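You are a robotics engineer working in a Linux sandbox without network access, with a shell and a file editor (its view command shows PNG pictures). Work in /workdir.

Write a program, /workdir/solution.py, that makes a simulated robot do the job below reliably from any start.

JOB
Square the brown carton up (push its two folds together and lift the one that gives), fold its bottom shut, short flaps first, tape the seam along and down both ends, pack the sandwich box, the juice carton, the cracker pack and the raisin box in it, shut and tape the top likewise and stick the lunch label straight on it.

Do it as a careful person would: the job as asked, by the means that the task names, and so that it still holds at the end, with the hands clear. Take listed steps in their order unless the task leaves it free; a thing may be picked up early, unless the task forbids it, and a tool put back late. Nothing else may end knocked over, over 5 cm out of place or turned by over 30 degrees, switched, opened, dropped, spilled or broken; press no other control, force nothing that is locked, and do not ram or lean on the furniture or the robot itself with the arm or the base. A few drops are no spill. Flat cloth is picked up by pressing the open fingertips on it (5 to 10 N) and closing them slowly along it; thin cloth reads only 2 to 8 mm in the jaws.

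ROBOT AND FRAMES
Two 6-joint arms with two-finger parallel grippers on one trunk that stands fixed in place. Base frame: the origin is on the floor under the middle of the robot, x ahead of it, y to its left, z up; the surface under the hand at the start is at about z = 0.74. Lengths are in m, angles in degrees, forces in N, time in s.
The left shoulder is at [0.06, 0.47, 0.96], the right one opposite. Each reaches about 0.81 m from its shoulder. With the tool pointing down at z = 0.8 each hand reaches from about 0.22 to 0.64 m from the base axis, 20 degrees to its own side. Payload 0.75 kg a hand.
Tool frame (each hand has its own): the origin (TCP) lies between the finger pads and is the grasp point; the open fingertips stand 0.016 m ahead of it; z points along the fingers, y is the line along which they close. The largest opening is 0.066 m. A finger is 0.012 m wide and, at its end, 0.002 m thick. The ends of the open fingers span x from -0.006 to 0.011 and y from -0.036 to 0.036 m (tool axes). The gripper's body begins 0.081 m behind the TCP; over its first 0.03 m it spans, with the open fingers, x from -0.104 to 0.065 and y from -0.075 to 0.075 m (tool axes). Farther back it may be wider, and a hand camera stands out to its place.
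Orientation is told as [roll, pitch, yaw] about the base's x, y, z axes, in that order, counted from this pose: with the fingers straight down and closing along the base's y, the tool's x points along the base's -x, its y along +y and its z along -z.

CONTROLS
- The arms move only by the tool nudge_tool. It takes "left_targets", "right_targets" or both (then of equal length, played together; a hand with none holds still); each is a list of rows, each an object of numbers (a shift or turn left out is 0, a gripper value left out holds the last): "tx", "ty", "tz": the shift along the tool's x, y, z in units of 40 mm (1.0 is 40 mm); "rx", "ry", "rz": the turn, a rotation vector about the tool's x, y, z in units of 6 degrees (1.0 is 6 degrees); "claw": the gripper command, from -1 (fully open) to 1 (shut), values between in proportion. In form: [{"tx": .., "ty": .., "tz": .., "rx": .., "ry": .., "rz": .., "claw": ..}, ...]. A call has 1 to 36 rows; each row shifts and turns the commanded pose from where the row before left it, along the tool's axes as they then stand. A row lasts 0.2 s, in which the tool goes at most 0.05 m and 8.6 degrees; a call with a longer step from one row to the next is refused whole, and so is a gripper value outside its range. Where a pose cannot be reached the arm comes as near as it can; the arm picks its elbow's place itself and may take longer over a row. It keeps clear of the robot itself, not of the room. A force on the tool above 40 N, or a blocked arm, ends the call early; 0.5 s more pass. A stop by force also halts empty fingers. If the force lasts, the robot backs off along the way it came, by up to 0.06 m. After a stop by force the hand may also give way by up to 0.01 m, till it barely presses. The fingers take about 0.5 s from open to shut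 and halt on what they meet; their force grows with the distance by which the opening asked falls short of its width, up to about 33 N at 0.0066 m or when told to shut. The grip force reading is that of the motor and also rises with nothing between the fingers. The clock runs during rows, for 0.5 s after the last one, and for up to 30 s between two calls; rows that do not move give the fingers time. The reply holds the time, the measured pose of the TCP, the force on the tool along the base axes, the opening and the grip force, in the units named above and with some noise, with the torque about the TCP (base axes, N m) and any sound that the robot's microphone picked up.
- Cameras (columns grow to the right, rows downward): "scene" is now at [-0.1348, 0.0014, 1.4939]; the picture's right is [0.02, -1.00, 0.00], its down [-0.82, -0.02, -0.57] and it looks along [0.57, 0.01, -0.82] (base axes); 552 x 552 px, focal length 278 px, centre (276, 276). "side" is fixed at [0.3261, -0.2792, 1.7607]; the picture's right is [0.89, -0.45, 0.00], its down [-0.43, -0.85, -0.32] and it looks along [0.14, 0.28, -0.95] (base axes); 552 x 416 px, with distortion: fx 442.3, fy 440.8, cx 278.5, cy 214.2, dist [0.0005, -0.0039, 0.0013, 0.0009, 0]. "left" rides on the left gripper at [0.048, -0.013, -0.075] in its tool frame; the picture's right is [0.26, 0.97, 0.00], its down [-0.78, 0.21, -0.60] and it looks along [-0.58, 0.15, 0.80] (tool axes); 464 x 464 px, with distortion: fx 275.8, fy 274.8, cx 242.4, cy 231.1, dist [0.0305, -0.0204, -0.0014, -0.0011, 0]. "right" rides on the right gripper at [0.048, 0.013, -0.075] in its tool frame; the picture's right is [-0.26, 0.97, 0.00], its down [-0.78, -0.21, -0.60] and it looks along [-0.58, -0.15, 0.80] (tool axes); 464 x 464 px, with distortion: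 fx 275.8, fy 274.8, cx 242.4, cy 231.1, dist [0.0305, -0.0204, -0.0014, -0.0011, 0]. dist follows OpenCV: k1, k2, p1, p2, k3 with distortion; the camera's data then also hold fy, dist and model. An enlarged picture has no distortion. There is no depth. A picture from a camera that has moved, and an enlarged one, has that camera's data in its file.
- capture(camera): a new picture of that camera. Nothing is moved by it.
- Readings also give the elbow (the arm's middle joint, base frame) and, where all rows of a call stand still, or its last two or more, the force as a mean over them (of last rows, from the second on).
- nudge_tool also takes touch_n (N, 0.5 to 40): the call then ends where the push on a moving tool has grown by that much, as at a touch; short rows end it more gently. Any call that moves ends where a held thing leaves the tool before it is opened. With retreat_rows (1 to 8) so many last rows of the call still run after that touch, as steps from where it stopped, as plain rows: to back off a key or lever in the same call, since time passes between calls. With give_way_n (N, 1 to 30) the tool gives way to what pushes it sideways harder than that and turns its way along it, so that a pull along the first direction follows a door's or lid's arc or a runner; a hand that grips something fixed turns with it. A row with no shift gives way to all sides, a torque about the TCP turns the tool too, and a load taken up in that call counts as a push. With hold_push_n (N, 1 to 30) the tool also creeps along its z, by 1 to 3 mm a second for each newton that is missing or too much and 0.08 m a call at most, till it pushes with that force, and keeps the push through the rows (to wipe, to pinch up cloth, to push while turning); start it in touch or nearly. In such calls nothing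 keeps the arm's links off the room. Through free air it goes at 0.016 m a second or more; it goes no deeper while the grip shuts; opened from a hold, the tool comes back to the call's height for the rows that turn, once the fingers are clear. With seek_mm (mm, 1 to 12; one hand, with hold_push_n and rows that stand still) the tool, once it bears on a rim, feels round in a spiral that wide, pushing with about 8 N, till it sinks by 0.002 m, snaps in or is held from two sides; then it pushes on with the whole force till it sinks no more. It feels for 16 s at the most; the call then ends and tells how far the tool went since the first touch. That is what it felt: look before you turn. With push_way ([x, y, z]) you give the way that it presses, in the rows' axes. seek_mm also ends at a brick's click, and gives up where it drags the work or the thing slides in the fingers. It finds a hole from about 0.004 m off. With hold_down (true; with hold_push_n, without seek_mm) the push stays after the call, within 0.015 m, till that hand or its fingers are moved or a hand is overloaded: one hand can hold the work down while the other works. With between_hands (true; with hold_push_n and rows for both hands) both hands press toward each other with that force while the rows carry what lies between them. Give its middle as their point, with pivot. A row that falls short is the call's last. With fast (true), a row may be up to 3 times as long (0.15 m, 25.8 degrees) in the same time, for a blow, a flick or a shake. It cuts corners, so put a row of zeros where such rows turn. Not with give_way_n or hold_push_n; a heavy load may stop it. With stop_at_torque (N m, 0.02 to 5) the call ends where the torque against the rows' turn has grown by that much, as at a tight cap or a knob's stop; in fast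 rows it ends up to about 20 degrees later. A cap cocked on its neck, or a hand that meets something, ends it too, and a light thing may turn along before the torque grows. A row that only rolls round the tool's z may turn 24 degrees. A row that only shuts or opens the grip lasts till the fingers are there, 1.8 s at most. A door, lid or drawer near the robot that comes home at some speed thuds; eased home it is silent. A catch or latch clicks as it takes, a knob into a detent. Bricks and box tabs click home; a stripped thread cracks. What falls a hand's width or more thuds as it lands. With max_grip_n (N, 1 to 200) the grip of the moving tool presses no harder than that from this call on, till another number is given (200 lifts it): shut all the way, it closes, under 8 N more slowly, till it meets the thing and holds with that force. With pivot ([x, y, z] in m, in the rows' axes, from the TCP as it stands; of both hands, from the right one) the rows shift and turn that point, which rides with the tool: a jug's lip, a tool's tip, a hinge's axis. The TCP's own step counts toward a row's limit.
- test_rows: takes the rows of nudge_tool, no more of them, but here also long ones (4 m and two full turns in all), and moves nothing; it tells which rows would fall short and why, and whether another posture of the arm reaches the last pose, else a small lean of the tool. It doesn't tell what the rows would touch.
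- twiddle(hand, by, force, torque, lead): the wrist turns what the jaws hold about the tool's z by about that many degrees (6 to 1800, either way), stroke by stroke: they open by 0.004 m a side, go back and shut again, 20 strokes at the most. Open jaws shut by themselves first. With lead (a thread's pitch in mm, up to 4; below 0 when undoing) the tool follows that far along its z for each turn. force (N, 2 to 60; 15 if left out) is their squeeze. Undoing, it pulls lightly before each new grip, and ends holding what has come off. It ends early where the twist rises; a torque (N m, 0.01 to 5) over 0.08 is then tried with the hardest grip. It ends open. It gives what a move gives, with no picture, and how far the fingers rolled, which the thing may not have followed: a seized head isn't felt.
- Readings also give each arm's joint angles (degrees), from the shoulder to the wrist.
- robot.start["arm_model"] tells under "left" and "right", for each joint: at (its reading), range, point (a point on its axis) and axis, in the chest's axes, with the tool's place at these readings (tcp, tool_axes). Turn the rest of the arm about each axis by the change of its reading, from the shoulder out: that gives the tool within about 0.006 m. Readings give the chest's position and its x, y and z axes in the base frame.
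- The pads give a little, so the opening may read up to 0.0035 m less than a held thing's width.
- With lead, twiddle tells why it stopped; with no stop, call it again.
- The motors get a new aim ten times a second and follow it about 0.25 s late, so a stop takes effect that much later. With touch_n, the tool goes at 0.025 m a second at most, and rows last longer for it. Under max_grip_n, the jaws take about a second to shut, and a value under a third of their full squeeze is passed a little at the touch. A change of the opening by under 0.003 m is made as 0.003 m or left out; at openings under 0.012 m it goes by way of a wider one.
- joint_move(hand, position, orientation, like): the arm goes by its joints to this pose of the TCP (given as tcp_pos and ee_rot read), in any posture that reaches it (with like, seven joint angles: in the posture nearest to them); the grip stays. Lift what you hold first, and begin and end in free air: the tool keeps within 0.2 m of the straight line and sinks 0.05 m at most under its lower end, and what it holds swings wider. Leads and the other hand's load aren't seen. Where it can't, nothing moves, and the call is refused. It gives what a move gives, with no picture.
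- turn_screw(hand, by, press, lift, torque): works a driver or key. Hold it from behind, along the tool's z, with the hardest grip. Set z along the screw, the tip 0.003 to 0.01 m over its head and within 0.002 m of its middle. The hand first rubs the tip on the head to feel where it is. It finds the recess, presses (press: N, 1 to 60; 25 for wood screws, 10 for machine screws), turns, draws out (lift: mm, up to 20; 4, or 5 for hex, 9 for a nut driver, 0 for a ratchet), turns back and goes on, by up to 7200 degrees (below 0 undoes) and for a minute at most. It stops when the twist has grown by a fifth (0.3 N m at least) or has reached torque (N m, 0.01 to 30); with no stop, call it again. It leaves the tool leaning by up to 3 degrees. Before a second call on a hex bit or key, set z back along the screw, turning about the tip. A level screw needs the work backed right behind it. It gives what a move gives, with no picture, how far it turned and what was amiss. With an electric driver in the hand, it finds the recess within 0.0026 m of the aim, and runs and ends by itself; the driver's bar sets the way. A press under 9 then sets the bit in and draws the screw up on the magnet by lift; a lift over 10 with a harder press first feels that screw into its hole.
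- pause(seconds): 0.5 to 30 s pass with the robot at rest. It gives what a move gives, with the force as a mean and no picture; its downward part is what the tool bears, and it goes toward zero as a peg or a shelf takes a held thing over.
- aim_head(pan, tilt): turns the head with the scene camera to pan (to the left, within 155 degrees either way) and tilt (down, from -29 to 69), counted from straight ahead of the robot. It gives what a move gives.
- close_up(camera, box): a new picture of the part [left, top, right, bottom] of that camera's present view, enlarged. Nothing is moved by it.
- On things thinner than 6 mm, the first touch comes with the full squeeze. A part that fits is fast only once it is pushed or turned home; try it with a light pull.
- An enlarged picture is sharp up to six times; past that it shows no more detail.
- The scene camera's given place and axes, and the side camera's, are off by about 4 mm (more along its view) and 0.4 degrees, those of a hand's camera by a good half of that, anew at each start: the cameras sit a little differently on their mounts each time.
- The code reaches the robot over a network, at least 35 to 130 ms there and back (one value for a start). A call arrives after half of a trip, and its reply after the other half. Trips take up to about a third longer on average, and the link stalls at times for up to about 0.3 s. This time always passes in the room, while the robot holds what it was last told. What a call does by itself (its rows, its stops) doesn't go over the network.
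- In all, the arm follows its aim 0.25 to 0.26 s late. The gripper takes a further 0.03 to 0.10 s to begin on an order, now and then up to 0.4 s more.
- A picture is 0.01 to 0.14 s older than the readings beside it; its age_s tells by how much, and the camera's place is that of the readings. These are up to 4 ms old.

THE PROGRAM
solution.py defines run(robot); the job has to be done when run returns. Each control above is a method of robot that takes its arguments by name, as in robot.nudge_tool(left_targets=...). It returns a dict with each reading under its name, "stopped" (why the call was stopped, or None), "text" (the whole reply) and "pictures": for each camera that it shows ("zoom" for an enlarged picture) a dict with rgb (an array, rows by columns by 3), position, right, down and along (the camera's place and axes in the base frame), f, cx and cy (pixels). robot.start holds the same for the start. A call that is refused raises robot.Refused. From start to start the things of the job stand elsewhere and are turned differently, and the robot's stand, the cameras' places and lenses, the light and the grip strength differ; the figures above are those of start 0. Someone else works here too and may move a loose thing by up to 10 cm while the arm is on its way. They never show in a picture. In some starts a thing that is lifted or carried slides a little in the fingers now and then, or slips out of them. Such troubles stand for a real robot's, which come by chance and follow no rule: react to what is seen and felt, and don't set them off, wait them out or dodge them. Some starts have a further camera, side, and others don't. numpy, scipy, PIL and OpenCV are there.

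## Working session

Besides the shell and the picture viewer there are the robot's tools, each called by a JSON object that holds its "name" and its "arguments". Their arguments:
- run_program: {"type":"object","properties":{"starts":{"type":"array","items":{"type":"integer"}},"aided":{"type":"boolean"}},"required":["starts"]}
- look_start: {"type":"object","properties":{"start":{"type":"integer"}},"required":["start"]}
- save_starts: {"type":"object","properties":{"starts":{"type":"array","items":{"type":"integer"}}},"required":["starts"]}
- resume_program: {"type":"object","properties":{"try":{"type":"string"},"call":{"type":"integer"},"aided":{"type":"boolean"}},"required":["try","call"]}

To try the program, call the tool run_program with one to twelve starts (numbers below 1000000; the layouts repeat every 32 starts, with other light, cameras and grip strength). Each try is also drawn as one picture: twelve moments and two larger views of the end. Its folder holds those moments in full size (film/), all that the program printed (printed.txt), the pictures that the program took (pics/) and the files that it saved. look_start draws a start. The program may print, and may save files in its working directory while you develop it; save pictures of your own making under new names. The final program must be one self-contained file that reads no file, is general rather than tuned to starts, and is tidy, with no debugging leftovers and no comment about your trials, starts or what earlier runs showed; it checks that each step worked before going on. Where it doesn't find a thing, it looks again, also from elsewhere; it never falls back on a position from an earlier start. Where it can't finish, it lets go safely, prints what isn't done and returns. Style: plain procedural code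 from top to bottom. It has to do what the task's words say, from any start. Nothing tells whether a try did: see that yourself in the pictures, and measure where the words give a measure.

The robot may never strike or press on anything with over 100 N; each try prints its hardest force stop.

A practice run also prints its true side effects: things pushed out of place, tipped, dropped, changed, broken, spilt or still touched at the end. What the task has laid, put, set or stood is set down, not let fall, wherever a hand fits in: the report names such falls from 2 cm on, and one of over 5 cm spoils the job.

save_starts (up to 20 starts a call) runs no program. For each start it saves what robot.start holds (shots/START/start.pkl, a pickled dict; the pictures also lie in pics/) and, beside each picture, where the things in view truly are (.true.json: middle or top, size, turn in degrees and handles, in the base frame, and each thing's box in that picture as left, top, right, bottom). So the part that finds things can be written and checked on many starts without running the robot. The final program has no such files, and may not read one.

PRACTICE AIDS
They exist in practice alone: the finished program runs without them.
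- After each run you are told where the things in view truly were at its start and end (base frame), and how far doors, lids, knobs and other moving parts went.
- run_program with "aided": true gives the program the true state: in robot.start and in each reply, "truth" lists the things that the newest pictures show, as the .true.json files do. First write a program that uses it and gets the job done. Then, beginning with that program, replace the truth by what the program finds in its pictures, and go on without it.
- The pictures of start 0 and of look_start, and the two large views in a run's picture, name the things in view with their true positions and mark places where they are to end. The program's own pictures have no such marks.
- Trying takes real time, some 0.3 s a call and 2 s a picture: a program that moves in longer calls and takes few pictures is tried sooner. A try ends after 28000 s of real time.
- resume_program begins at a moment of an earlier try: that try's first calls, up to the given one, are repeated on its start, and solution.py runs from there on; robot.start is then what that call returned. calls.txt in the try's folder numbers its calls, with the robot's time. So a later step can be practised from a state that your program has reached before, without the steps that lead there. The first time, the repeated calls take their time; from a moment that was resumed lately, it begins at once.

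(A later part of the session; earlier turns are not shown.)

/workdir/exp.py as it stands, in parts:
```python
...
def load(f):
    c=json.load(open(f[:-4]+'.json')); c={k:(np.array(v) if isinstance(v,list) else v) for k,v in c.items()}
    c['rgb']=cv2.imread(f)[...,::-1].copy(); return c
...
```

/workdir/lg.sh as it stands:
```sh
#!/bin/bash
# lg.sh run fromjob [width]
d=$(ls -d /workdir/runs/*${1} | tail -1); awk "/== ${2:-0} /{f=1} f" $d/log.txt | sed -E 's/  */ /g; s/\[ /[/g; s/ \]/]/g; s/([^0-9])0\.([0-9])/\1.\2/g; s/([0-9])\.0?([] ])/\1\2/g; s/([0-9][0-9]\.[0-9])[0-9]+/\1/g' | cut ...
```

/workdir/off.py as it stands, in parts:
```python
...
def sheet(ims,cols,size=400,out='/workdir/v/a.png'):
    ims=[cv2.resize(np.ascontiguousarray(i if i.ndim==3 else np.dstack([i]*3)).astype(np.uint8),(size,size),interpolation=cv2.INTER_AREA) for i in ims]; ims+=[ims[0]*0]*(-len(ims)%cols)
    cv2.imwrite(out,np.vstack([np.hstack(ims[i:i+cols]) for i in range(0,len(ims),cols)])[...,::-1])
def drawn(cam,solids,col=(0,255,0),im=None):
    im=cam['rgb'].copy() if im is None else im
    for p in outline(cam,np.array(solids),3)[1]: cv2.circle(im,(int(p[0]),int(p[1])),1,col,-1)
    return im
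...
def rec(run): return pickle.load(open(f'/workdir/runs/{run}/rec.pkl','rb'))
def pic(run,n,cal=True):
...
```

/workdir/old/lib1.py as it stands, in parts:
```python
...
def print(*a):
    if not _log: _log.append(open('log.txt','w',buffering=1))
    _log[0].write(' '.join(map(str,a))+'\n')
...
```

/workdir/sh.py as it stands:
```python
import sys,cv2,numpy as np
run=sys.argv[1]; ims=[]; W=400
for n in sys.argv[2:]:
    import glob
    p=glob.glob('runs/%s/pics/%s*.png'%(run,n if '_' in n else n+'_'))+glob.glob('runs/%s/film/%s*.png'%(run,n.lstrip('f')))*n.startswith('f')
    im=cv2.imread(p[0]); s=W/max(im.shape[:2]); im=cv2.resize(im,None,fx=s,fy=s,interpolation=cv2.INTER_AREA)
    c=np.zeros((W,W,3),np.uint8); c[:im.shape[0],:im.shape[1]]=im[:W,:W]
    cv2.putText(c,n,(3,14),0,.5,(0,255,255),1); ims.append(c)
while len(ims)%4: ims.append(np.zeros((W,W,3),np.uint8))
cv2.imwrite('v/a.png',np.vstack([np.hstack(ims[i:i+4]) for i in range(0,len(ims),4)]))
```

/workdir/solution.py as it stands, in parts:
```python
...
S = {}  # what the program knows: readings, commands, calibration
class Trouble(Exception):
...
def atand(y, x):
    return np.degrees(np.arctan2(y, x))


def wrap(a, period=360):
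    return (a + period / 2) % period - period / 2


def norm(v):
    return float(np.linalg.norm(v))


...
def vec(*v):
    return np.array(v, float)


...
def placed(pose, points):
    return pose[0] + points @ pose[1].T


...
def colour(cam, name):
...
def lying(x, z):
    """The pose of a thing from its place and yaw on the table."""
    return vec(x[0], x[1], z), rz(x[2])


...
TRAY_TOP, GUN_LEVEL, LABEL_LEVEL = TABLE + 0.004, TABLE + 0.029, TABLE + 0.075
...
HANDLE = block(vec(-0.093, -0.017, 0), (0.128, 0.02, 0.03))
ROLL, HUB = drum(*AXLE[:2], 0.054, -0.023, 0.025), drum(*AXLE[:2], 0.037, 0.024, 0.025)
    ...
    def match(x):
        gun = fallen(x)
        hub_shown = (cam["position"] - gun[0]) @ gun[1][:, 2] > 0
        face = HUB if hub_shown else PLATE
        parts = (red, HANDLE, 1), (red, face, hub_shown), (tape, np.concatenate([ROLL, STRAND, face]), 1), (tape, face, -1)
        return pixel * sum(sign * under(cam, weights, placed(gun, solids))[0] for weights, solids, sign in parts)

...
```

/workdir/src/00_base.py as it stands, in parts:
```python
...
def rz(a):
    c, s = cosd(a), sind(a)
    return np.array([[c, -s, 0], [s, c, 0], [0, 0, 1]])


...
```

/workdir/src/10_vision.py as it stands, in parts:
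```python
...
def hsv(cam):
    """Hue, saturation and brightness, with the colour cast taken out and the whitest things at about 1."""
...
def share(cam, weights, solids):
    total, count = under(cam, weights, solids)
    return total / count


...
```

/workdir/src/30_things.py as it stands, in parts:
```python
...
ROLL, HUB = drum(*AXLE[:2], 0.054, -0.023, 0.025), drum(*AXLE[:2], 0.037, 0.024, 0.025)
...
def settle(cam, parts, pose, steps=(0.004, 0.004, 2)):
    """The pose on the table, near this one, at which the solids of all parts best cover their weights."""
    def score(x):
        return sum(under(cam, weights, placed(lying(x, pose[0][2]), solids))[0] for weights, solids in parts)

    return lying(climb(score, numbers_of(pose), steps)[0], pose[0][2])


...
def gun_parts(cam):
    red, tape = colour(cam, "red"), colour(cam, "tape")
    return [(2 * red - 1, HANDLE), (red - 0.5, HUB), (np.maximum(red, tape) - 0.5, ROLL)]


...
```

{"name": "resume_program", "arguments": {"try": "134_start32217", "call": 178, "aided": true}}

```text
start 32217: the program ran to its end; ended at 653 s after 192 calls; force stops 0; side effects: none; picture: runs/135_start32217/film.png
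truly, at the start (base frame, m): brown carton middle [0.381, 0.02, 0.742], turned -123.0 degrees; sandwich box middle [0.349, 0.23, 0.764], turned 169.0 degrees; brown carton inside top [0.344, 0.044, 0.818], turned -123.0 degrees; juice carton middle [0.364, 0.306, 0.763], turned 169.0 degrees; cracker pack middle [0.377, 0.378, 0.758], turned 169.0 degrees; raisin box middle [0.39, 0.447, 0.755], turned 169.0 degrees; lunch label middle [0.437, -0.301, 0.815], turned -121.0 degrees; lunch tray middle [0.369, 0.336, 0.745], turned 169.0 degrees; brown carton back bottom flap middle [0.225, -0.057, 0.751], turned to 0.0 degrees (shut 90.0, open 0.0); brown carton back wall middle [0.299, -0.105, 0.751], turned to 178.0 degrees (shut 90.0, open 0.0); brown carton front bottom flap middle [0.307, 0.069, 0.742], turned to 0.0 degrees (shut 90.0, open 0.0); brown carton left bottom flap middle [0.327, 0.092, 0.748], turned to 0.0 degrees (shut 90.0, open 0.0); brown carton left wall middle [0.398, 0.045, 0.748], turned to 2.0 degrees (shut 90.0, open 0.0); teal t-shirt middle [0.658, 0.459, 0.788], its own corners (two of the hem, then the upper outer ends) [[0.666, 0.365, 0.748], [0.639, 0.469, 0.746], [0.787, 0.378, 0.756], [0.598, 0.39, 0.745]], the middle of its top edge [0.69, 0.569, 0.749], 12% lying open; brown carton back top flap middle [0.374, -0.154, 0.751], turned to 0.0 degrees (shut 90.0, open 0.0); brown carton front top flap middle [0.456, -0.029, 0.742], turned to 0.0 degrees (shut 90.0, open 0.0)
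truly, at the end (base frame, m): brown carton middle [0.285, -0.154, 0.866], turned -28.0 degrees; sandwich box middle [0.349, 0.23, 0.764], turned 169.0 degrees; brown carton inside top [0.321, -0.086, 0.911], turned -28.0 degrees; juice carton middle [0.364, 0.306, 0.763], turned 169.0 degrees; cracker pack middle [0.377, 0.378, 0.758], turned 169.0 degrees; raisin box middle [0.39, 0.447, 0.755], turned 169.0 degrees; lunch label middle [0.437, -0.301, 0.815], turned -121.0 degrees; red tape gun middle [0.237, -0.359, 0.769], turned -78.0 degrees; brown carton front bottom flap middle [0.299, -0.127, 0.94], turned to 52.3 degrees (shut 90.0, open 0.0); lunch tray middle [0.369, 0.336, 0.745], turned 169.0 degrees; brown carton right bottom flap middle [0.385, -0.118, 0.914], turned to 88.8 degrees (shut 90.0, open 0.0); brown carton front top flap middle [0.286, -0.153, 0.778], turned to 1.5 degrees (shut 90.0, open 0.0); label feeder middle [0.459, -0.315, 0.777], turned -121.0 degrees; brown carton left bottom flap middle [0.262, -0.057, 0.914], turned to 88.8 degrees (shut 90.0, open 0.0); brown carton back bottom flap middle [0.348, -0.048, 0.94], turned to 52.8 degrees (shut 90.0, open 0.0); brown carton left wall middle [0.229, -0.037, 0.866], turned to 87.4 degrees (shut 90.0, open 0.0)
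truly, parts that move: brown carton back bottom flap turns from 90 (shut) to 0 (open) degrees: 0 at the start, -1.4 to 90 on the way, 52.8 at the end; brown carton back wall turns from 90 (shut) to 0 (open) degrees: 178 at the start, 45 to 178 on the way, 92.6 at the end; brown carton front bottom flap turns from 90 (shut) to 0 (open) degrees: 0 at the start, -1.5 to 90.3 on the way, 52.3 at the end; brown carton left bottom flap turns from 90 (shut) to 0 (open) degrees: 0 at the start, 0 to 136.8 on the way, 88.8 at the end; brown carton left wall turns from 90 (shut) to 0 (open) degrees: 2 at the start, 2 to 135 on the way, 87.4 at the end; brown carton back top flap turns from 90 (shut) to 0 (open) degrees: 0 at the start, -0.4 to 3.7 on the way, 0.9 at the end; brown carton front top flap turns from 90 (shut) to 0 (open) degrees: 0 at the start, -0.1 to 3.1 on the way, 1.5 at the end; brown carton left top flap turns from 90 (shut) to 0 (open) degrees: 0 at the start, 0 to 0 on the way, -0 at the end
Starting the step anew, since a move was cut short (stopped in row 12 (right hand): the held thing left the tool).
Starting the step anew, since a move was cut short (out of reach).
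Starting the step anew, since a move was cut short (out of reach).
Starting the step anew, since a move was cut short (out of reach).
Starting the step anew, since a move was cut short (out of reach).
Starting the step anew, since a move was cut short (out of reach).
Starting the step anew, since a move was cut short (out of reach).
Starting the step anew, since a move was cut short (out of reach).
Starting the step anew, since a move was cut short (out of reach).
Starting the step anew, since a move was cut short (out of reach).
Starting the step anew, since a move was cut short (out of reach).
Starting the step anew, since a move was cut short (out of reach).
Stopped, since a move was cut short (out of reach). Not done: tape the bottom; put the tape gun away; lay it on its end; stand it upright; pack the sandwich box; pack the juice carton; pack the cracker pack; pack the raisin box; fold the short top flaps; turn it for taping; fold the long top flaps; tape the top; put the tape gun away; stick the label on
```

```bash
cd /workdir && cp old/final_4.py solution.py; ./lg.sh 135_start32217 6 200 | head -50; ls runs/135_start32217/pics/*.png | sed 's/.*\///' | sort -n | tr '\n' ' ' | cut -c1-600; grep -n "BODY" solution.py | cut -c1-220; sed -n 308,376p solution.py; sed -n 398,541p solution.py
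```

```text
[178] == 6 tape_seam bottom up t=385 cpu=1
[179] seen bottom up [.329 -.089] [-28 3 88 88 53 53] .000 | m[.324 -.087 .866] y-28 t90 bbf=53 fbf=52 ftf=2 lbf=89 lw=87 rbf=89
[179] here 1.966
[184] gun 20 [-.938 1.312 0] .967
[187] gun width .029
[196] gun 0 [.562 -15.3 0] .798
[199] gun width .022
[200] STOP stopped in row 12 (right hand): the held thing left the tool; the commanded pose is now the measured one
[200] TROUBLE a move was cut short (stopped in row 12 (right hand): the held thing left the tool)
[209] fallen [.256 -.394 -80 0 0] 6907 [.194 -.316 131 -22 90] 2118 [.075 -.387 -163 19.5 90] 2082 [.207 -.399 -76 46.7 90] 3333 [.178 -.437 16 187 90] 2134
[210] seen bottom up [.329 -.089] [-28 3 88 88 53 53] .010 | m[.324 -.087 .866] y-28 t90 bbf=53 fbf=52 ftf=2 lbf=89 lw=87 rbf=89
[210] here 1.966
[214] right hand out of reach, approached as far as the arm can: row 1 (row 1: the arm would meet the robot's body; short by .006 m and .0 degrees)
[214] TROUBLE a move was cut short (out of reach)
[223] fallen [.256 -.395 -80 0 0] 6505 [.171 -.312 139 -29.8 90] 2017 [.088 -.423 -151 15 90] 1930 [.207 -.399 -77 46.7 90] 3198 [.169 -.432 14 192.6 90] 2105
[224] seen bottom up [.329 -.089] [-28 4 89 88 53 53] .000 | m[.324 -.087 .866] y-28 t90 bbf=53 fbf=52 ftf=2 lbf=89 lw=87 rbf=89
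[224] here 1.856
[228] right hand out of reach, approached as far as the arm can: row 1 (row 1: the arm would meet the robot's body; short by .006 m and .0 degrees)
[228] TROUBLE a move was cut short (out of reach)
[237] fallen [.256 -.394 -79 0 0] 6556 [.192 -.313 129 -23.1 90] 1983 [.075 -.392 -165 15 90] 1913 [.205 -.402 -77 45.6 90] 3255 [.147 -.407 -1 203.8 90] 2643
[238] seen bottom up [.329 -.089] [-28 3 89 91 53 53] .000 | m[.324 -.087 .866] y-28 t90 bbf=53 fbf=52 ftf=2 lbf=89 lw=87 rbf=89
[238] here 1.856
[242] right hand out of reach, approached as far as the arm can: row 1 (row 1: the arm would meet the robot's body; short by .006 m and .0 degrees)
[242] TROUBLE a move was cut short (out of reach)
[251] fallen [.256 -.394 -79 0 0] 6518 [.192 -.313 129 -23.1 90] 1984 [.088 -.424 -151 15 90] 1930 [.205 -.402 -77 45.6 90] 3215 [.165 -.427 11 193.7 90] 2167
[252] seen bottom up [.329 -.089] [-28 3 89 91 53 53] .000 | m[.324 -.087 .866] y-28 t90 bbf=53 fbf=52 ftf=2 lbf=89 lw=87 rbf=89
[252] here 1.856
[256] right hand out of reach, approached as far as the arm can: row 1 (row 1: the arm would meet the robot's body; short by .006 m and .0 degrees)
[256] TROUBLE a move was cut short (out of reach)
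[265] fallen [.256 -.393 -80 0 0] 6499 [.178 -.308 137 -29.8 90] 2078 [.091 -.425 -150 15 90] 1925 [.205 -.404 -78 45.6 90] 3223 [.166 -.425 8 192.6 90] 2163
[266] seen bottom up [.329 -.089] [-28 4 89 91 53 53] .000 | m[.324 -.087 .866] y-28 t90 bbf=53 fbf=52 ftf=2 lbf=89 lw=87 rbf=89
[266] here 1.856
[270] right hand out of reach, approached as far as the arm can: row 1 (row 1: the arm would meet the robot's body; short by .007 m and .0 degrees)
[270] TROUBLE a move was cut short (out of reach)
[279] fallen [.256 -.395 -80 0 0] 6512 [.179 -.306 133 -29.8 90] 2116 [.092 -.431 -148 15 90] 1916 [.207 -.399 -77 46.7 90] 3209 [.169 -.432 14 192.6 90] 2109
[280] seen bottom up [.329 -.089] [-28 3 89 91 53 53] .000 | m[.324 -.087 .866] y-28 t90 bbf=53 fbf=52 ftf=2 lbf=89 lw=87 rbf=89
[280] here 1.856
[284] right hand out of reach, approached as far as the arm can: row 1 (row 1: the arm would meet the robot's body; short by .006 m and .0 degrees)
[284] TROUBLE a move was cut short (out of reach)
[293] fallen [.256 -.394 -79 0 0] 6512 [.192 -.313 129 -23.1 90] 1993 [.088 -.426 -150 15 90] 1912 [.207 -.402 -77 45.6 90] 3209 [.167 -.427 10 191.5 90] 2117
[294] seen bottom up [.329 -.089] [-28 3 89 91 53 53] .000 | m[.324 -.087 .866] y-28 t90 bbf=53 fbf=52 ftf=2 lbf=89 lw=87 rbf=89
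[294] here 1.856
[298] right hand out of reach, approached as far as the arm can: row 1 (row 1: the arm would meet the robot's body; short by .007 m and .0 degrees)
[298] TROUBLE a move was cut short (out of reach)
[307] fallen [.256 -.395 -80 0 0] 6557 [.179 -.306 133 -29.8 90] 2101 [.088 -.423 -151 15 90] 1930 [.207 -.399 -77 46.7 90] 3245 [.165 -.428 11 194.8 90] 2217
[308] seen bottom up [.329 -.089] [-28 4 89 91 53 53] .000 | m[.324 -.087 .866] y-28 t90 bbf=53 fbf=52 ftf=2 lbf=89 lw=87 rbf=89
[308] here 1.856
[312] right hand out of reach, approached as far as the arm can: row 1 (row 1: the arm would meet the robot's body; short by .006 m and .0 degrees)
[312] TROUBLE a move was cut short (out of reach)
[321] fallen [.256 -.393 -80 0 0] 6506 [.182 -.31 134 -27.6 90] 2084 [.091 -.425 -150 15 90] 1923 [.207 -.402 -76 46.7 90] 3211 [.17 -.435 15 191.5 90] 2098
212_zoom.png 213_zoom.png 214_zoom.png 215_zoom.png 218_right.png 226_zoom.png 227_zoom.png 231_right.png 244_zoom.png 245_zoom.png 247_zoom.png 248_zoom.png 259_zoom.png 260_zoom.png 261_zoom.png 262_zoom.png 274_zoom.png 275_zoom.png 276_zoom.png 277_zoom.png 289_zoom.png 290_zoom.png 291_zoom.png 292_zoom.png 304_zoom.png 305_zoom.png 306_zoom.png 307_zoom.png 318_zoom.png 319_zoom.png 320_zoom.png 321_zoom.png 333_zoom.png 334_zoom.png 335_zoom.png 336_zoom.png 348_zoom.png 349_zoom.png 350_zoom.png 351_zoom.png 362_zoom.png 363_zoom.png 364_zoom.png 365_zoom.png 377_zoom.png 378_zoom.png 
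396:BODY = [((vec(*middle), np.eye(3)), vec(*half)) for middle, half in (  # the robot's deck, its mast and the feet of its arms
448:    return FURNITURE + BODY + list(S["things"].values()) + arm_boxes(HANDS[hand == "left"])
534:    room = crowding(points, 0.02, but) + lack(gap_to(points, BODY), 0.02)
1321:    return 4 * crowding(ground) + 4 * lack(gap_to(ground, BODY), 0.01) + 20 * lack(x[0] - S["edge"], support)
1673:    cost += strain("right", way) + lack(gap_to(gun, BODY), 0.02) + crowding(gun, 0.02, ("carton", "gun", "gun handle"))
1769:    return gap_to(placed(pose, GRIPPER), BODY)
def row_count(a, b, speed, spin):
    return int(np.ceil(max(norm(b[0] - a[0]) / speed, norm(rotvec(a[1].T @ b[1])) / spin) / 0.2 - 1e-6))


def move(left=None, right=None, speed=0.12, spin=32, rest=0, grip=None, push=None, least=1, **options):
    """Take one hand or both through these poses on straight lines, pushing with the given forces."""
    ways = {h: [w] if isinstance(w, tuple) else list(w) for h, w in zip(HANDS, (left, right)) if w is not None}
    for h in ways:
        wake(h)
    steps = {h: [] for h in ways}
    last = {h: aim_of(h) for h in ways}
    for goals in zip(*ways.values()):
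        n = max([least] + [row_count(last[h], g, speed, spin) for h, g in zip(ways, goals)])
        for h, g in zip(ways, goals):
            steps[h] += [blend(last[h], g, (k + 1) / n) for k in range(n)]
            last[h] = g
    joints, orders = {}, {}
    for h in ways:
        joints[h] = [S["aim"][h]]
        for pose in steps[h]:
            joints[h].append(nearest_posture(h, pose, joints[h][-1]))
    for h in ways:
        orders[h] = []
        pushes = np.linspace(S["push"][h], (push or {}).get(h, S["push"][h]), len(joints[h]))
        for q, S["push"][h] in zip(joints[h][1:], pushes[1:]):
            orders[h].append(forward(h, command_for(h, q)))
        orders[h] += orders[h][-1:] * rest
    play(orders, grip or {}, options)


def play(orders, grip, options):
    lines = {h: [S["sent"][h]] for h in orders}
    for goals in zip(*orders.values()):
        n = max([1] + [row_count(lines[h][-1], g, 0.24, 42) for h, g in zip(orders, goals)])
        for h, g in zip(orders, goals):
            lines[h] += [blend(lines[h][-1], g, (k + 1) / n) for k in range(n)]
    total = len(next(iter(lines.values()))) - 1
    for first in range(0, total, 36):
        parts = {h: line[first:first + 37] for h, line in lines.items()}
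        targets = {h + "_targets": [as_row(a, b, grip.get(h)) for a, b in zip(part, part[1:])] for h, part in parts.items()}
        reply = call("nudge_tool", **targets, **options)
        if reply["stopped"] or "out of reach" in reply["text"]:
            raise stop(reply["stopped"] or "out of reach")
        for h, part in parts.items():
            S["sent"][h] = part[-1]


def as_row(a, b, opening):
    units = np.r_[a[1].T @ (b[0] - a[0]) / 0.04, rotvec(a[1].T @ b[1]) / 6]
    row = dict(zip(("tx", "ty", "tz", "rx", "ry", "rz"), units.tolist()))
    if opening is not None:
        row["claw"] = float(np.clip(1 - 2 * opening / 0.066, -1, 1))
    return row


def go(hand, way, grip=None, push=None, **options):
    move(**{hand: way}, grip=None if grip is None else {hand: grip}, push=None if push is None else {hand: push}, **options)


def step(hand, by, **options):
    go(hand, shifted(aim_of(hand), by), **options)


def check_free(hand, limit):
    """Make sure that nothing has held this hand up on its way down."""
    if (pose_of(hand)[0] - aim_of(hand)[0])[2] > limit:
        raise Trouble(f"the {hand} hand has met something")


    ((0.06, -0.47, 0.83), (0.11, 0.09, 0.085)), ((0.06, 0.47, 0.83), (0.11, 0.09, 0.085)))]
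HOME = {h: vec(0.22, -0.42 * SIDE[h], 1.24) for h in HANDS}  # a place for the wrist that is clear of everything


def placed(pose, points):
    return pose[0] + points @ pose[1].T


def lattice(low, high, spacing=0.03):
    """Points all over a box."""
    lines = [np.unique(np.linspace(a, b, int((b - a) / spacing) + 2)) for a, b in zip(low, high)]
    return np.stack(np.meshgrid(*lines), -1).reshape(-1, 3)


def footprint(x, half):
    """Points all over a rectangle, deep enough in the table to tell how far it overlaps a thing."""
    return placed((vec(x[0], x[1], TABLE - 0.1), rz(x[2])), lattice((-half[0], -half[1], 0), (*half, 0), 0.014))


def mark(name, pose, low, high):
    """Note a box that the arms have to keep clear of, in the axes of this pose; it reaches down to the floor."""
    low = (*low[:2], -TABLE)
    S["things"][name] = (compose(pose, (np.add(low, high) / 2, np.eye(3))), np.subtract(high, low) / 2)


def take_up(hand, name, points, load=(0.0, np.zeros(3))):
    """Note that this hand holds a thing that takes up these points in the tool's axes."""
    S["holding"], S["held"], S["load"][hand], S["taken at"] = name, {hand: points}, load, aim_of(hand)
    S["things"].pop(name, None)


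def let_go(hand):
    S["holding"], S["held"], S["load"][hand] = None, {}, (0.0, np.zeros(3))


def gap_to(points, boxes):
    """The least distance of the points from these boxes, each given by its pose and half sides."""
    middles, turns, halves = (np.array(part) for part in zip(*[(p, R, half) for (p, R), half in boxes]))
    out = np.abs((points - middles[:, None]) @ turns) - halves[:, None]
    return (np.linalg.norm(np.maximum(out, 0), axis=2) + np.minimum(out.max(2), 0)).min()


def arm_boxes(hand):
    _, at, (p, R) = links(hand, S["aim"][hand])
    forearm = ((at[2] + at[3]) / 2, axes(at[3] - at[2], x=Z)), vec(0.035, 0.035, 0.17)
    return [((p + R @ middle, R), half) for middle, half in HAND_BOXES] + [forearm]


def obstacles(hand):
    """The boxes that this hand keeps clear of: the room, the robot's body and its other arm."""
    return FURNITURE + BODY + list(S["things"].values()) + arm_boxes(HANDS[hand == "left"])


def clearance(hand, q, boxes):
    _, at, pose = links(hand, q)
    forearm = np.linspace(at[2], at[3], 5) - 0.035 * Z
    return gap_to(np.vstack([placed(pose, GRIPPER), placed(pose, S["held"].get(hand, GRIPPER[:1])), forearm]), boxes)


def wrist_of(hand, q):
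    return links(hand, q)[1][3]


def leg(hand, a, b):
    """Postures on the way from a to b, the wrist on a straight line and its joints turning evenly."""
    first, last = wrist_of(hand, a), wrist_of(hand, b)
    count = int(max(np.abs(b - a).max() / 7, norm(last - first) / 0.035)) + 1
    return [np.r_[arm_angles(hand, first + (last - first) * t), (a + (b - a) * t)[3:]] for t in np.arange(1, count + 1) / count]


def route(hand, start, end):
    """The shortest chain of legs that keeps clear of the things, by way of raised postures where needed."""
    stops, boxes = [start, end], obstacles(hand)
    for q in (start, end):
        out = [wrist_of(hand, q) - shoulder(hand) + up * Z for up in (0.06, 0.12, 0.2)]
        wrists = [shoulder(hand) + d * min(1, 0.53 / norm(d)) for d in out] + [HOME[hand]]
        stops += [np.r_[arm_angles(hand, w), q[3:]] for w in wrists]
    gaps = [clearance(hand, q, boxes) for q in stops]
    queue, done = [(0, 0, [])], set()
    while True:
        queue.sort(key=lambda entry: entry[0])
        cost, at, legs = queue.pop(0)
        if at == 1:
            return legs
        if at in done:
            continue
        done.add(at)
        for to in set(range(len(stops))) - done:
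            way = leg(hand, stops[at], stops[to])
            need = min(0.03, gaps[at] - 0.003 if at == 0 else 1, gaps[to] - 0.003 if to == 1 else 1)
            short = max(0, need - min(clearance(hand, q, boxes) for q in way))
            queue.append((cost + len(way) + 2 + 10000 * short, to, legs + way))


def travel(hand, end, grip=None):
    """Go through free air to this posture; the wrist passes its stretched posture only at home, by its joints."""
    wake(hand)
    S["push"][hand] = np.zeros(3)
    if S["aim"][hand][4] * end[4] < 0:
        before, after = (np.r_[arm_angles(hand, HOME[hand]), 0, s * 22 * np.sign(end[4]), end[5]] for s in (-1, 1))
        travel(hand, before, grip)
        swing(hand, after)
    play({hand: [forward(hand, command_for(hand, q)) for q in route(hand, S["aim"][hand], end)]}, {hand: grip}, {})
    if norm(pose_of(hand)[0] - aim_of(hand)[0]) > 0.008:
        swing(hand, end)


def approach(hand, poses, grip=None):
    """Travel to the first of these poses, in the posture from which the arm best follows the rest."""
    q = ease(hand, poses, S["aim"][hand][4])[0]
    if q is None:
        raise Trouble(f"the {hand} hand cannot reach {np.round(poses[-1][0], 3)}")
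    travel(hand, q, grip)


def park(*hands):
    for hand in hands:
        home = np.r_[arm_angles(hand, HOME[hand]), 0, 100, 0]
        if np.abs(S["aim"][hand] - home).max() > 5:
            travel(hand, home)


def lack(room, wanted):
    """A penalty for having less room than wanted; it grows steeply where hardly any is left."""
    return (max(0.0, wanted - room) ** 2 + 100 * max(0.0, 0.3 * wanted - room) ** 2) * 1e4


def crowding(points, wanted=0.02, but=("carton",)):
    """A penalty for points that come near the things, but for those named."""
    return lack(gap_to(points, [box for name, box in S["things"].items() if name not in but]), wanted)


def strain(hand, poses, but=("carton",)):
    """A penalty for poses at the limits of the arm, or with little room round the hand."""
    stretch = max(norm(p - HAND * R[:, 2] - shoulder(hand)) for p, R in poses)
    points = np.vstack([placed(pose, GRIPPER) for pose in poses])
    room = crowding(points, 0.02, but) + lack(gap_to(points, BODY), 0.02)
    return lack(0.575 - stretch, 0.05) + lack(ease(hand, poses)[1] / 1000, 0.005) + room


# ----------------------------------------------------------------- cameras

LENS = vec(0.048, 0, -0.075)  # about where a hand's camera sits in its tool frame
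```

```bash
cd /workdir && python3 sh.py 135_start32217 218 227 231 244 245 247 248 259; sed -n 388,397p solution.py; sed -n 836,862p solution.py;  sed -n 1107,1132p solution.py; sed -n '/^def withdraw/,/^JOB/p' solution.py | head -90
```

```text
GRIPPER = np.vstack([np.linspace(a, b, 4) * (1, s, 1) for s in (-1, 1) for a, b in (
    ((0, 0, 16), (20, 20, -50)), ((0, 36, 16), (20, 55, -50)), ((0, 36, 16), (-20, 55, -50)), ((20, 76, -74), (20, 10, -74)),
    ((-20, 76, -74), (-20, 10, -74)), ((20, 76, -98), (-20, 76, -98)), ((65, 24, -70), (65, 24, -90)),
    ((-50, 22, -110), (-104, 22, -96)), ((-113, 22, -120), (-60, 22, -137)), ((35, 35, -110), (35, 35, -205)),
    ((-35, 35, -110), (-35, 35, -205)))]) / 1000
HAND_BOXES = np.array([((0, 0, -30), (20, 50, 46)), ((0, 0, -86), (20, 76, 12)), ((-24, 0, -103), (89, 24, 34)), ((0, 0, -155), (35, 35, 50))]) / 1000
FURNITURE = [((vec(0, 0, TABLE - 1), np.eye(3)), vec(2, 2, 1))]
DECK = vec(0.19, 0, 0.835)  # the front edge of the robot's deck
BODY = [((vec(*middle), np.eye(3)), vec(*half)) for middle, half in (  # the robot's deck, its mast and the feet of its arms
    (DECK - (1, 0, 1), (1, 2, 1)), ((-0.2, 0, 1.2), (0.08, 0.06, 0.4)),
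def views_of(hand, point, radius):
    """Pictures of what lies round this point: from the head, and then from a hand above it."""
    yield head_picture(point, radius)
    park(*HANDS)
    yield head_picture(point, radius)
    for distance, (azimuth, tilt) in product((0.42, 0.32), ((0, 20), (-40, 35), (40, 35))):
        q = ease(hand, [looking_at(hand, point, heading(bearing(hand, point) + azimuth, tilt), distance, 0.33)])[0]
        if q is not None and clearance(hand, q, obstacles(hand)) > 0.02:
            travel(hand, q, None if hand in S["held"] else 0.066)
            yield hand_picture(hand)


def seek(name, find, hand, point, radius):
    for cam in views_of(hand, point, radius):
        found = find(cam)
        if found is not None:
            return found
    raise Trouble(f"the {name} is not to be seen")


# ------------------------------------------- the flat carton and calibration

LONG, SHORT, HIGH, FLAP, CARD = 0.21, 0.15, 0.101, 0.0755, 0.004
TIP = HIGH / 2 + FLAP
FLAT = (0.18, TIP)  # half the sides of the flat carton


def look_for_brown_things():
    """Note what the head sees of the carton's colour that is not the carton."""
    cam = head_picture(vec(0.5, -0.03, TABLE + 0.08), 0.45)
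    others = grown(grown(colour(cam, "card") > 0, -1), 3) & ~grown(cover(cam, flat_solids(*S["carton"])), 8)
    S["brown things"] = cam, others.astype(np.float32)


def look_round_gun():
    """Note the red things beside the tape gun, and the brown ones, which take up room there."""
    cam = head_picture(RIGHT_SIDE, 0.4)
    known = grown(cover(cam, placed(S["at"]["gun"], GUN_POINTS[None])) | cover(cam, flat_solids(*S["carton"])), 8)
    red, brown = (grown(grown(colour(cam, name) > 0, -1), 5) & ~known for name in ("red", "card"))
    S["red things"], S["clutter"] = (cam, red.astype(np.float32)), (cam, (red | brown).astype(np.float32))


def table_places(cam):
    """The place on the table behind each pixel."""
    return on_level(cam, np.dstack(np.indices(cam["rgb"].shape[:2])[::-1]), TABLE)


def free_of(things, places):
    """For an array of places on the table: 0 where these things were noted, and else 1."""
    cam, mask = S[things]
    return 1 - cv2.remap(mask, project(cam, places).astype(np.float32), None, cv2.INTER_LINEAR)


def withdraw():
    """After a mishap: free both hands, raise them, and put the tape gun back."""
    if S["holding"] not in (None, "label"):
        hand = next(iter(S["held"]))
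        if width_of(hand) < 0.008:
            let_go(hand)
    for hand in HANDS:
        S["point"][hand] = 0.016 * Z
        take_stock(hand)
        with suppress(Trouble):
            wake(hand)
            if hand not in S["held"]:
                jaws(hand, min(width_of(hand) + 0.015, 0.066), max_grip_n=200)
            step(hand, 0.05 * Z - 0.02 * aim_of(hand)[1][:, 2], push=0 * Z, speed=0.06)
    if S["holding"] == "gun":
        lay_gun()
    park(*HANDS)


def put_back():
    """Set down what is still held, where it was taken from."""
    for hand in list(S["held"]):
        approach(hand, [shifted(S["taken at"], 0.07 * Z), S["taken at"]])
        go(hand, S["taken at"], speed=0.05)
        jaws(hand, min(width_of(hand) + 0.02, 0.066))
        let_go(hand)


def see_to(step_of_job, *arguments):
    """Repeat a step till it is seen to be done; each round looks first and acts only if it has to."""
    why = "it does not come out right"
    for _ in range(12):
        try:
            if step_of_job(*arguments):
                return
        except MISHAPS as trouble:
            why = trouble
            print(f"Starting the step anew, since {trouble}.")
            with suppress(*MISHAPS):
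                withdraw()
    raise Trouble(why)


def get_ready():
    if "carton" not in S:
        calibrate()
    survey()
    return True


JOB = [("find the things", get_ready),
```

View /workdir/v/a.png

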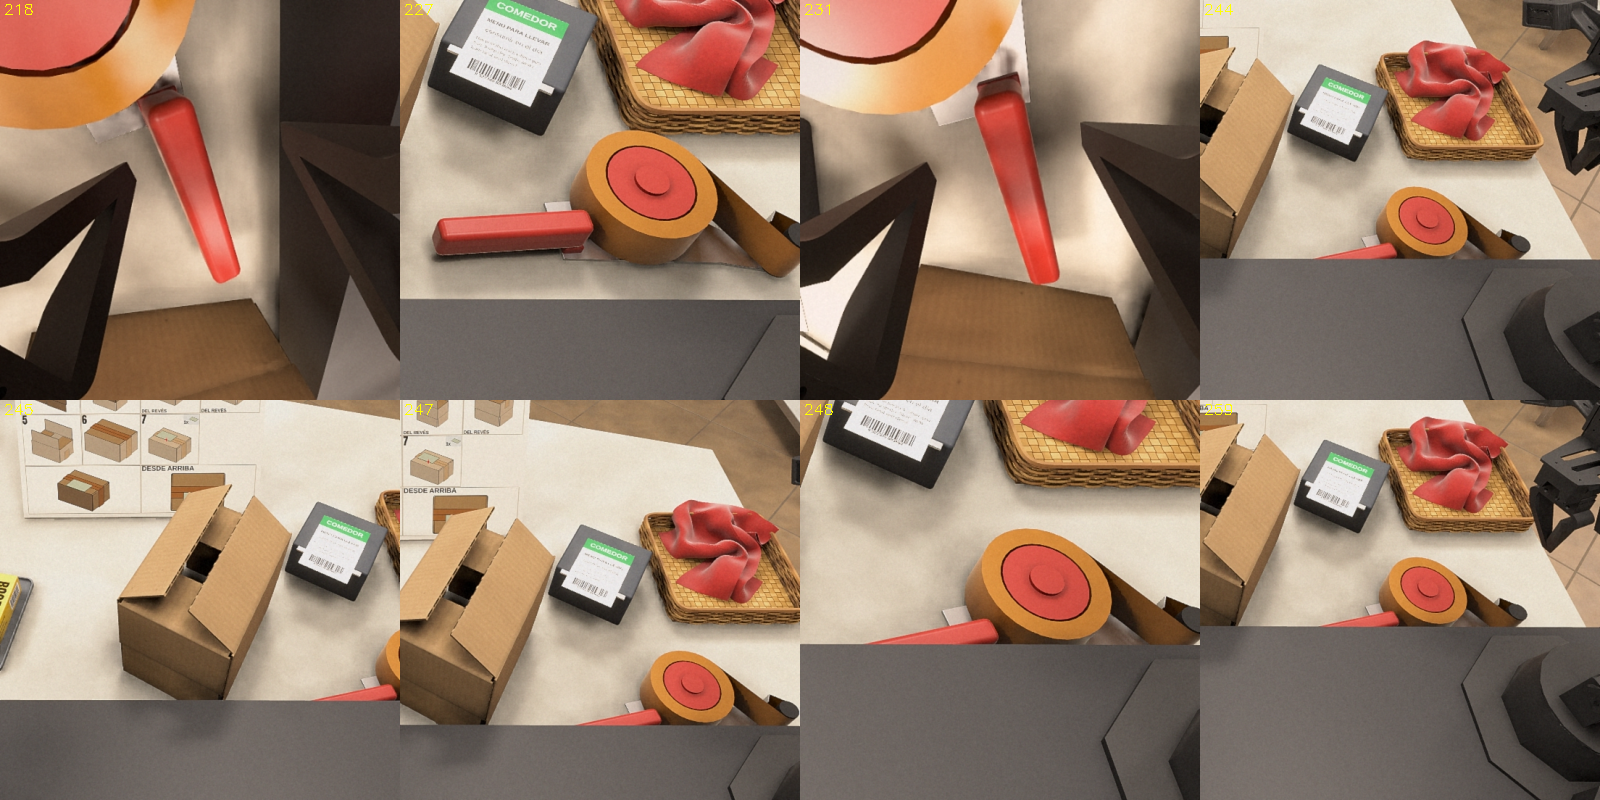

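```bash
cd /workdir && cat > t45.py <<'E'
exec(open('off.py').read())
import re,os
S.clear() if False else None
D=[]
for f in sorted(glob.glob('runs/*/log.txt')):
    run=f.split('/')[1]
    if int(run[:3])<97 or not os.path.exists(f'runs/{run}/rec.pkl'): continue
    for l in open(f):
        m=re.match(r'\[(\d+)\] gun (\d+) \[(.*)\] ([\d.]+)',l)
        if m:
            try: cam=pic(run,int(m[1]))
            except Exception as e: continue
            t=cam['T'].get('red tape gun')
            if cam.get('cam')!='right' or not t: continue
            c=vec(*t['centre']); d=vec(*t['handles'][0])-c; yaw=atand(d[1],d[0])-atand(-0.017,-0.093)
            D.append((run,int(m[1]),int(m[2]),{k:v for k,v in cam.items() if k!='T'},vec(c[0],c[1],wrap(yaw)),[float(v) for v in m[3].split()],float(m[4])))
pickle.dump(D,open('v/grips.pkl','wb')); print(len(D))
ims=[]
for run,n,lean,cam,x,d,sh in D:
    if norm(d)>5 or sh<0.88:
        print(run,n,lean,d,sh)
        red,tape=colour(cam,'red'),colour(cam,'tape')
        ims+=[drawn(cam,placed(lying(x,GUN_LEVEL),HANDLE),im=drawn(cam,placed(lying(x,GUN_LEVEL),ROLL))),np.dstack([red*255,tape*160,red*0])]
sheet(ims[-18:],6,260)
E
python3 t45.py; sed -n 753,756p solution.py; sed -n 1333,1358p solution.py
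```

```text
173
097_start23 63 0 [2.25, 1.125, 0.0] 0.871
097_start66 177 20 [4.125, 3.562, 0.0] 0.974
097_start66 189 4 [3.938, 3.562, 0.0] 0.97
097_start66 201 0 [3.563, 3.562, 0.0] 0.933
097_start66 428 4 [3.75, 3.562, 0.0] 0.955
097_start66 440 0 [3.563, 3.75, 0.0] 0.926
100_start87 63 0 [-1.125, 0.375, 0.0] 0.79
100_start87 434 0 [-2.25, -0.188, 0.0] 0.819
103_start102 185 0 [-0.188, 1.5, 0.0] 0.815
104_start102 543 0 [-0.75, 2.063, 0.0] 0.809
107_start90 182 0 [-3.188, -4.5, 0.0] 0.949
110_start135 183 0 [-4.875, 1.125, 0.0] 0.968
111_start140 63 0 [1.875, -7.5, 0.0] 0.9
111_start140 214 0 [5.062, -16.688, 0.0] 0.785
111_start140 440 0 [3.375, -5.813, 0.0] 0.935
111_start151 420 0 [0.0, -0.188, 0.0] 0.877
111_start153 513 4 [-3.375, 2.625, 0.0] 0.859
117_start7020 81 12 [3.375, 2.25, 0.0] 0.869
118_start7020 77 16 [3.75, 2.25, 0.0] 0.838
118_start7020 89 8 [3.188, 2.25, 0.0] 0.816
118_start7020 101 0 [3.0, -3.75, 0.0] 0.775
119_start3014 61 0 [-5.438, 3.375, 0.0] 0.893
119_start5009 61 0 [2.437, -15.563, 0.0] 0.725
121_start7020 88 4 [2.438, 3.0, 0.0] 0.873
121_start7020 100 0 [6.0, -16.313, 0.0] 0.676
122_start5009 99 0 [1.5, -0.188, 0.0] 0.831
130_start5009 79 0 [5.062, -16.5, 0.0] 0.678
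131_start7020 87 4 [2.812, 0.188, 0.0] 0.829
131_start7020 99 0 [6.75, -17.437, 0.0] 0.653
131_start7020 117 8 [3.188, 2.625, 0.0] 0.837
131_start7020 129 0 [4.688, -15.188, 0.0] 0.675
135_start32217 196 0 [0.562, -15.375, 0.0] 0.798
# the range of hues, and the least saturation at each of them
COLOURS = {"red": ((-16, 11), (0.28, 0.28)), "orange": ((12, 28), (0.33, 0.33)), "yellow": ((34, 42, 46, 76), (0.62, 0.55, 0.14, 0.14)),
           "blue": ((-155, -125), (0.27, 0.27)), "green": ((105, 160), (0.25, 0.25)), "tape": ((20, 40), (0.56, 0.56)),
           "card": ((20, 46), (0.2, 0.2))}
def on_flat(hand, flat, across, azimuth, lean):
    """The open fingertips on the flat carton."""
    point, way = vec(-0.13, across, 0.01) if hand == "left" else vec(0.09, across, 0.013), flat[2] + 90 + azimuth
    return tip_at(placed(lying(flat, TABLE), point), axes(heading(way, lean), y=heading(way + 90)))


def drag_flat(flat, goal):
    def cost(x):
        ground = footprint(x, FLAT)
        return crowding(ground, 0.025, ("carton", "gun handle")) + crowding(ground) / 30 + lack(x[0] - S["edge"], 0.05) / 3

    places, ways = bowed_way(flat, goal, cost), {}
    for h in HANDS:
        holds = product((-0.02, 0, 0.02, 0.05), SIDE[h] * vec(50, 25, 0, 75), (12, 24, 36))
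        hold = min(holds, key=lambda hold: strain(h, [on_flat(h, x, *hold) for x in places[::2]]) + hold[2])
        ways[h] = [on_flat(h, x, *hold) for x in places]
        approach(h, [shifted(ways[h][0], 0.06 * Z)] + ways[h], grip=0.066)
    move(*[shifted(way[0], 0.012 * Z) for way in ways.values()])
    confirm_carton()
    move(*[way[0] for way in ways.values()], speed=0.04, push={h: -6 * Z for h in HANDS}, least=3)
    ends = {h: pose_of(h)[0] + way[-1][0] - way[0][0] for h, way in ways.items()}
    move(*ways.values(), speed=0.05)
    for _ in range(2):  # the arms trail behind under the friction
        move(*[shifted(aim_of(h), np.clip(ends[h] - pose_of(h)[0], -0.01, 0.01) * (1, 1, 0)) for h in HANDS], speed=0.03)
    move(*[shifted(way[-1], 0.07 * Z) for way in ways.values()], push={h: 0 * Z for h in HANDS})
```

View /workdir/v/a.png

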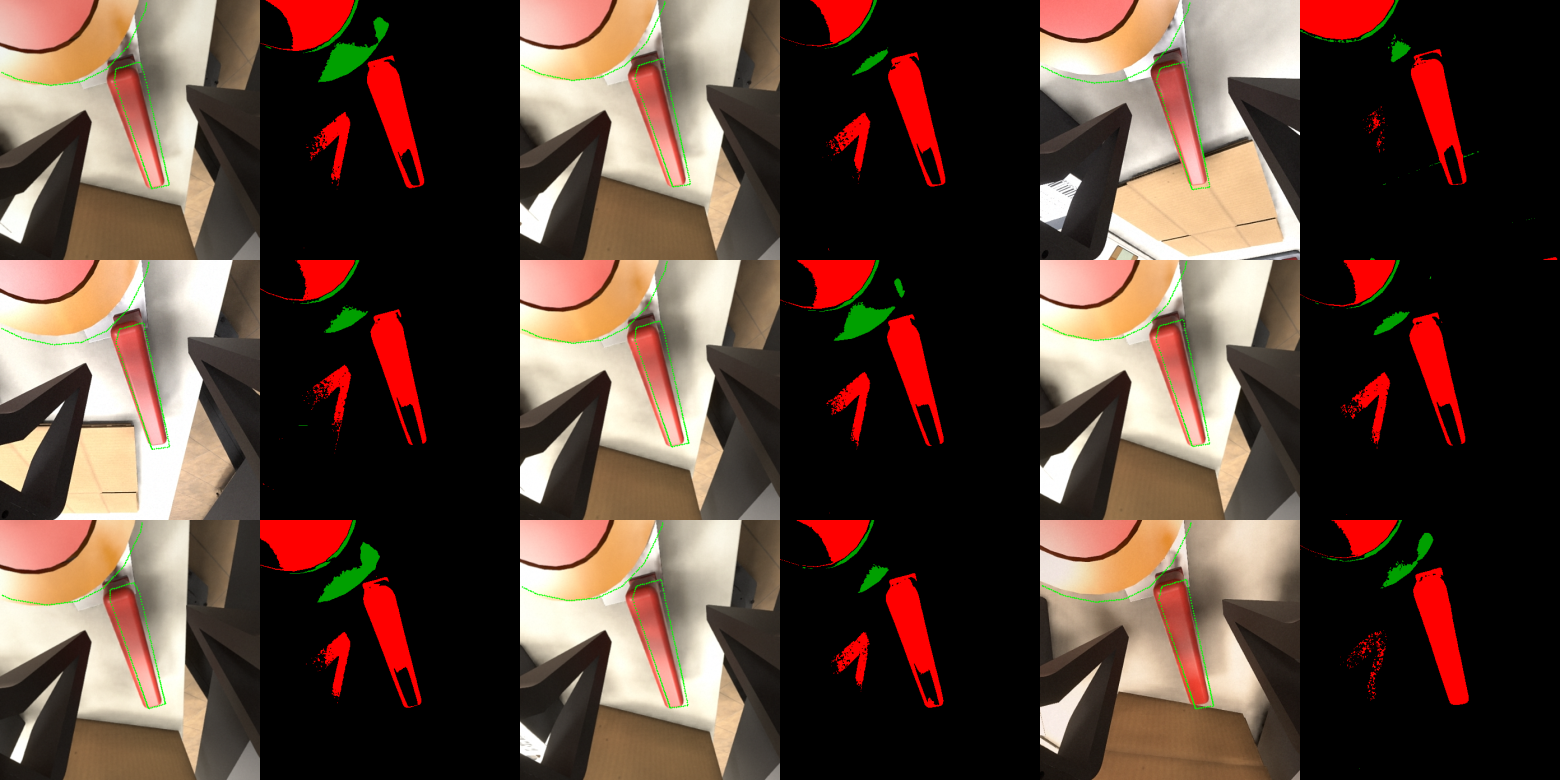

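```bash
cd /workdir && cat > t46.py <<'E'
exec(open('off.py').read())
D=pickle.load(open('v/grips.pkl','rb'))
def variants(cam):
    red,tape,card=colour(cam,'red'),colour(cam,'tape'),colour(cam,'card'); h,s,v=hsv(cam)
    pink=np.maximum(red,((h>-16)&(h<11)&(s>0.14)&(v>0.6)).astype(np.float32))
    closed=cv2.morphologyEx(red,cv2.MORPH_CLOSE,np.ones((1,25),np.uint8))
    return {'old':gun_parts(cam),
     'card':[(2*red-1,HANDLE),(red-0.5,HUB),(np.maximum.reduce([red,tape,card])-0.5,ROLL)],
     'noroll':[(2*red-1,HANDLE),(red-0.5,HUB)],
     'pink':[(2*pink-1,HANDLE),(pink-0.5,HUB)],
     'pinkcard':[(2*pink-1,HANDLE),(pink-0.5,HUB),(np.maximum.reduce([pink,tape,card])-0.5,ROLL)],
     'handle':[(2*pink-1,HANDLE)]}
E={}
for run,n,lean,cam,x,d,sh in D:
    for k,parts in variants(cam).items():
        g=settle(cam,parts,lying(x,GUN_LEVEL),(0.003,0.003,0))
        E.setdefault(k,[]).append(np.r_[(g[0]-lying(x,GUN_LEVEL)[0])[:2]@rz(x[2])[:2,:2]*1000,share(cam,colour(cam,'red'),placed(g,HANDLE))])
np.set_printoptions(precision=2)
for k,e in E.items():
    e=np.array(e); print(k); print(np.percentile(e,[0,2,10,50,90,98,100],axis=0).T)
E
time python3 t46.py
```

```text
old
[[-1.24  0.54  2.31  5.27 10.4  21.65 24.97]
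 [-9.64 -8.92 -4.44  1.62  4.25  4.94  5.66]
 [ 0.64  0.75  0.84  0.96  0.98  0.98  0.99]]
card
[[-3.1  -0.79  1.7   4.28  7.64 10.46 10.88]
 [-9.65 -8.93 -4.49  1.57  4.22  4.88  5.54]
 [ 0.8   0.81  0.87  0.96  0.98  0.98  0.99]]
noroll
[[-2.9  -0.41  2.11  4.61  8.06 10.88 11.16]
 [-9.5  -8.91 -4.3   1.64  4.23  4.94  5.69]
 [ 0.8   0.81  0.87  0.96  0.98  0.98  0.99]]
pink
[[-3.08 -0.41  1.93  4.59  8.04 10.88 11.35]
 [-9.45 -8.81 -4.19  1.79  4.51  5.04  5.88]
 [ 0.8   0.81  0.87  0.96  0.98  0.98  0.99]]
pinkcard
[[-3.27 -0.78  1.51  4.24  7.59 10.52 11.  ]
 [-9.83 -8.97 -4.46  1.76  4.46  4.93  5.88]
 [ 0.8   0.81  0.87  0.96  0.98  0.98  0.99]]
handle
[[-1.06  0.38  2.15  6.55 10.89 12.6  14.34]
 [-9.38 -8.71 -4.06  1.83  4.5   5.08  5.88]
 [ 0.79  0.81  0.87  0.96  0.97  0.98  0.99]]
real	0m22.133s
user	0m21.409s
sys	0m0.359s
```

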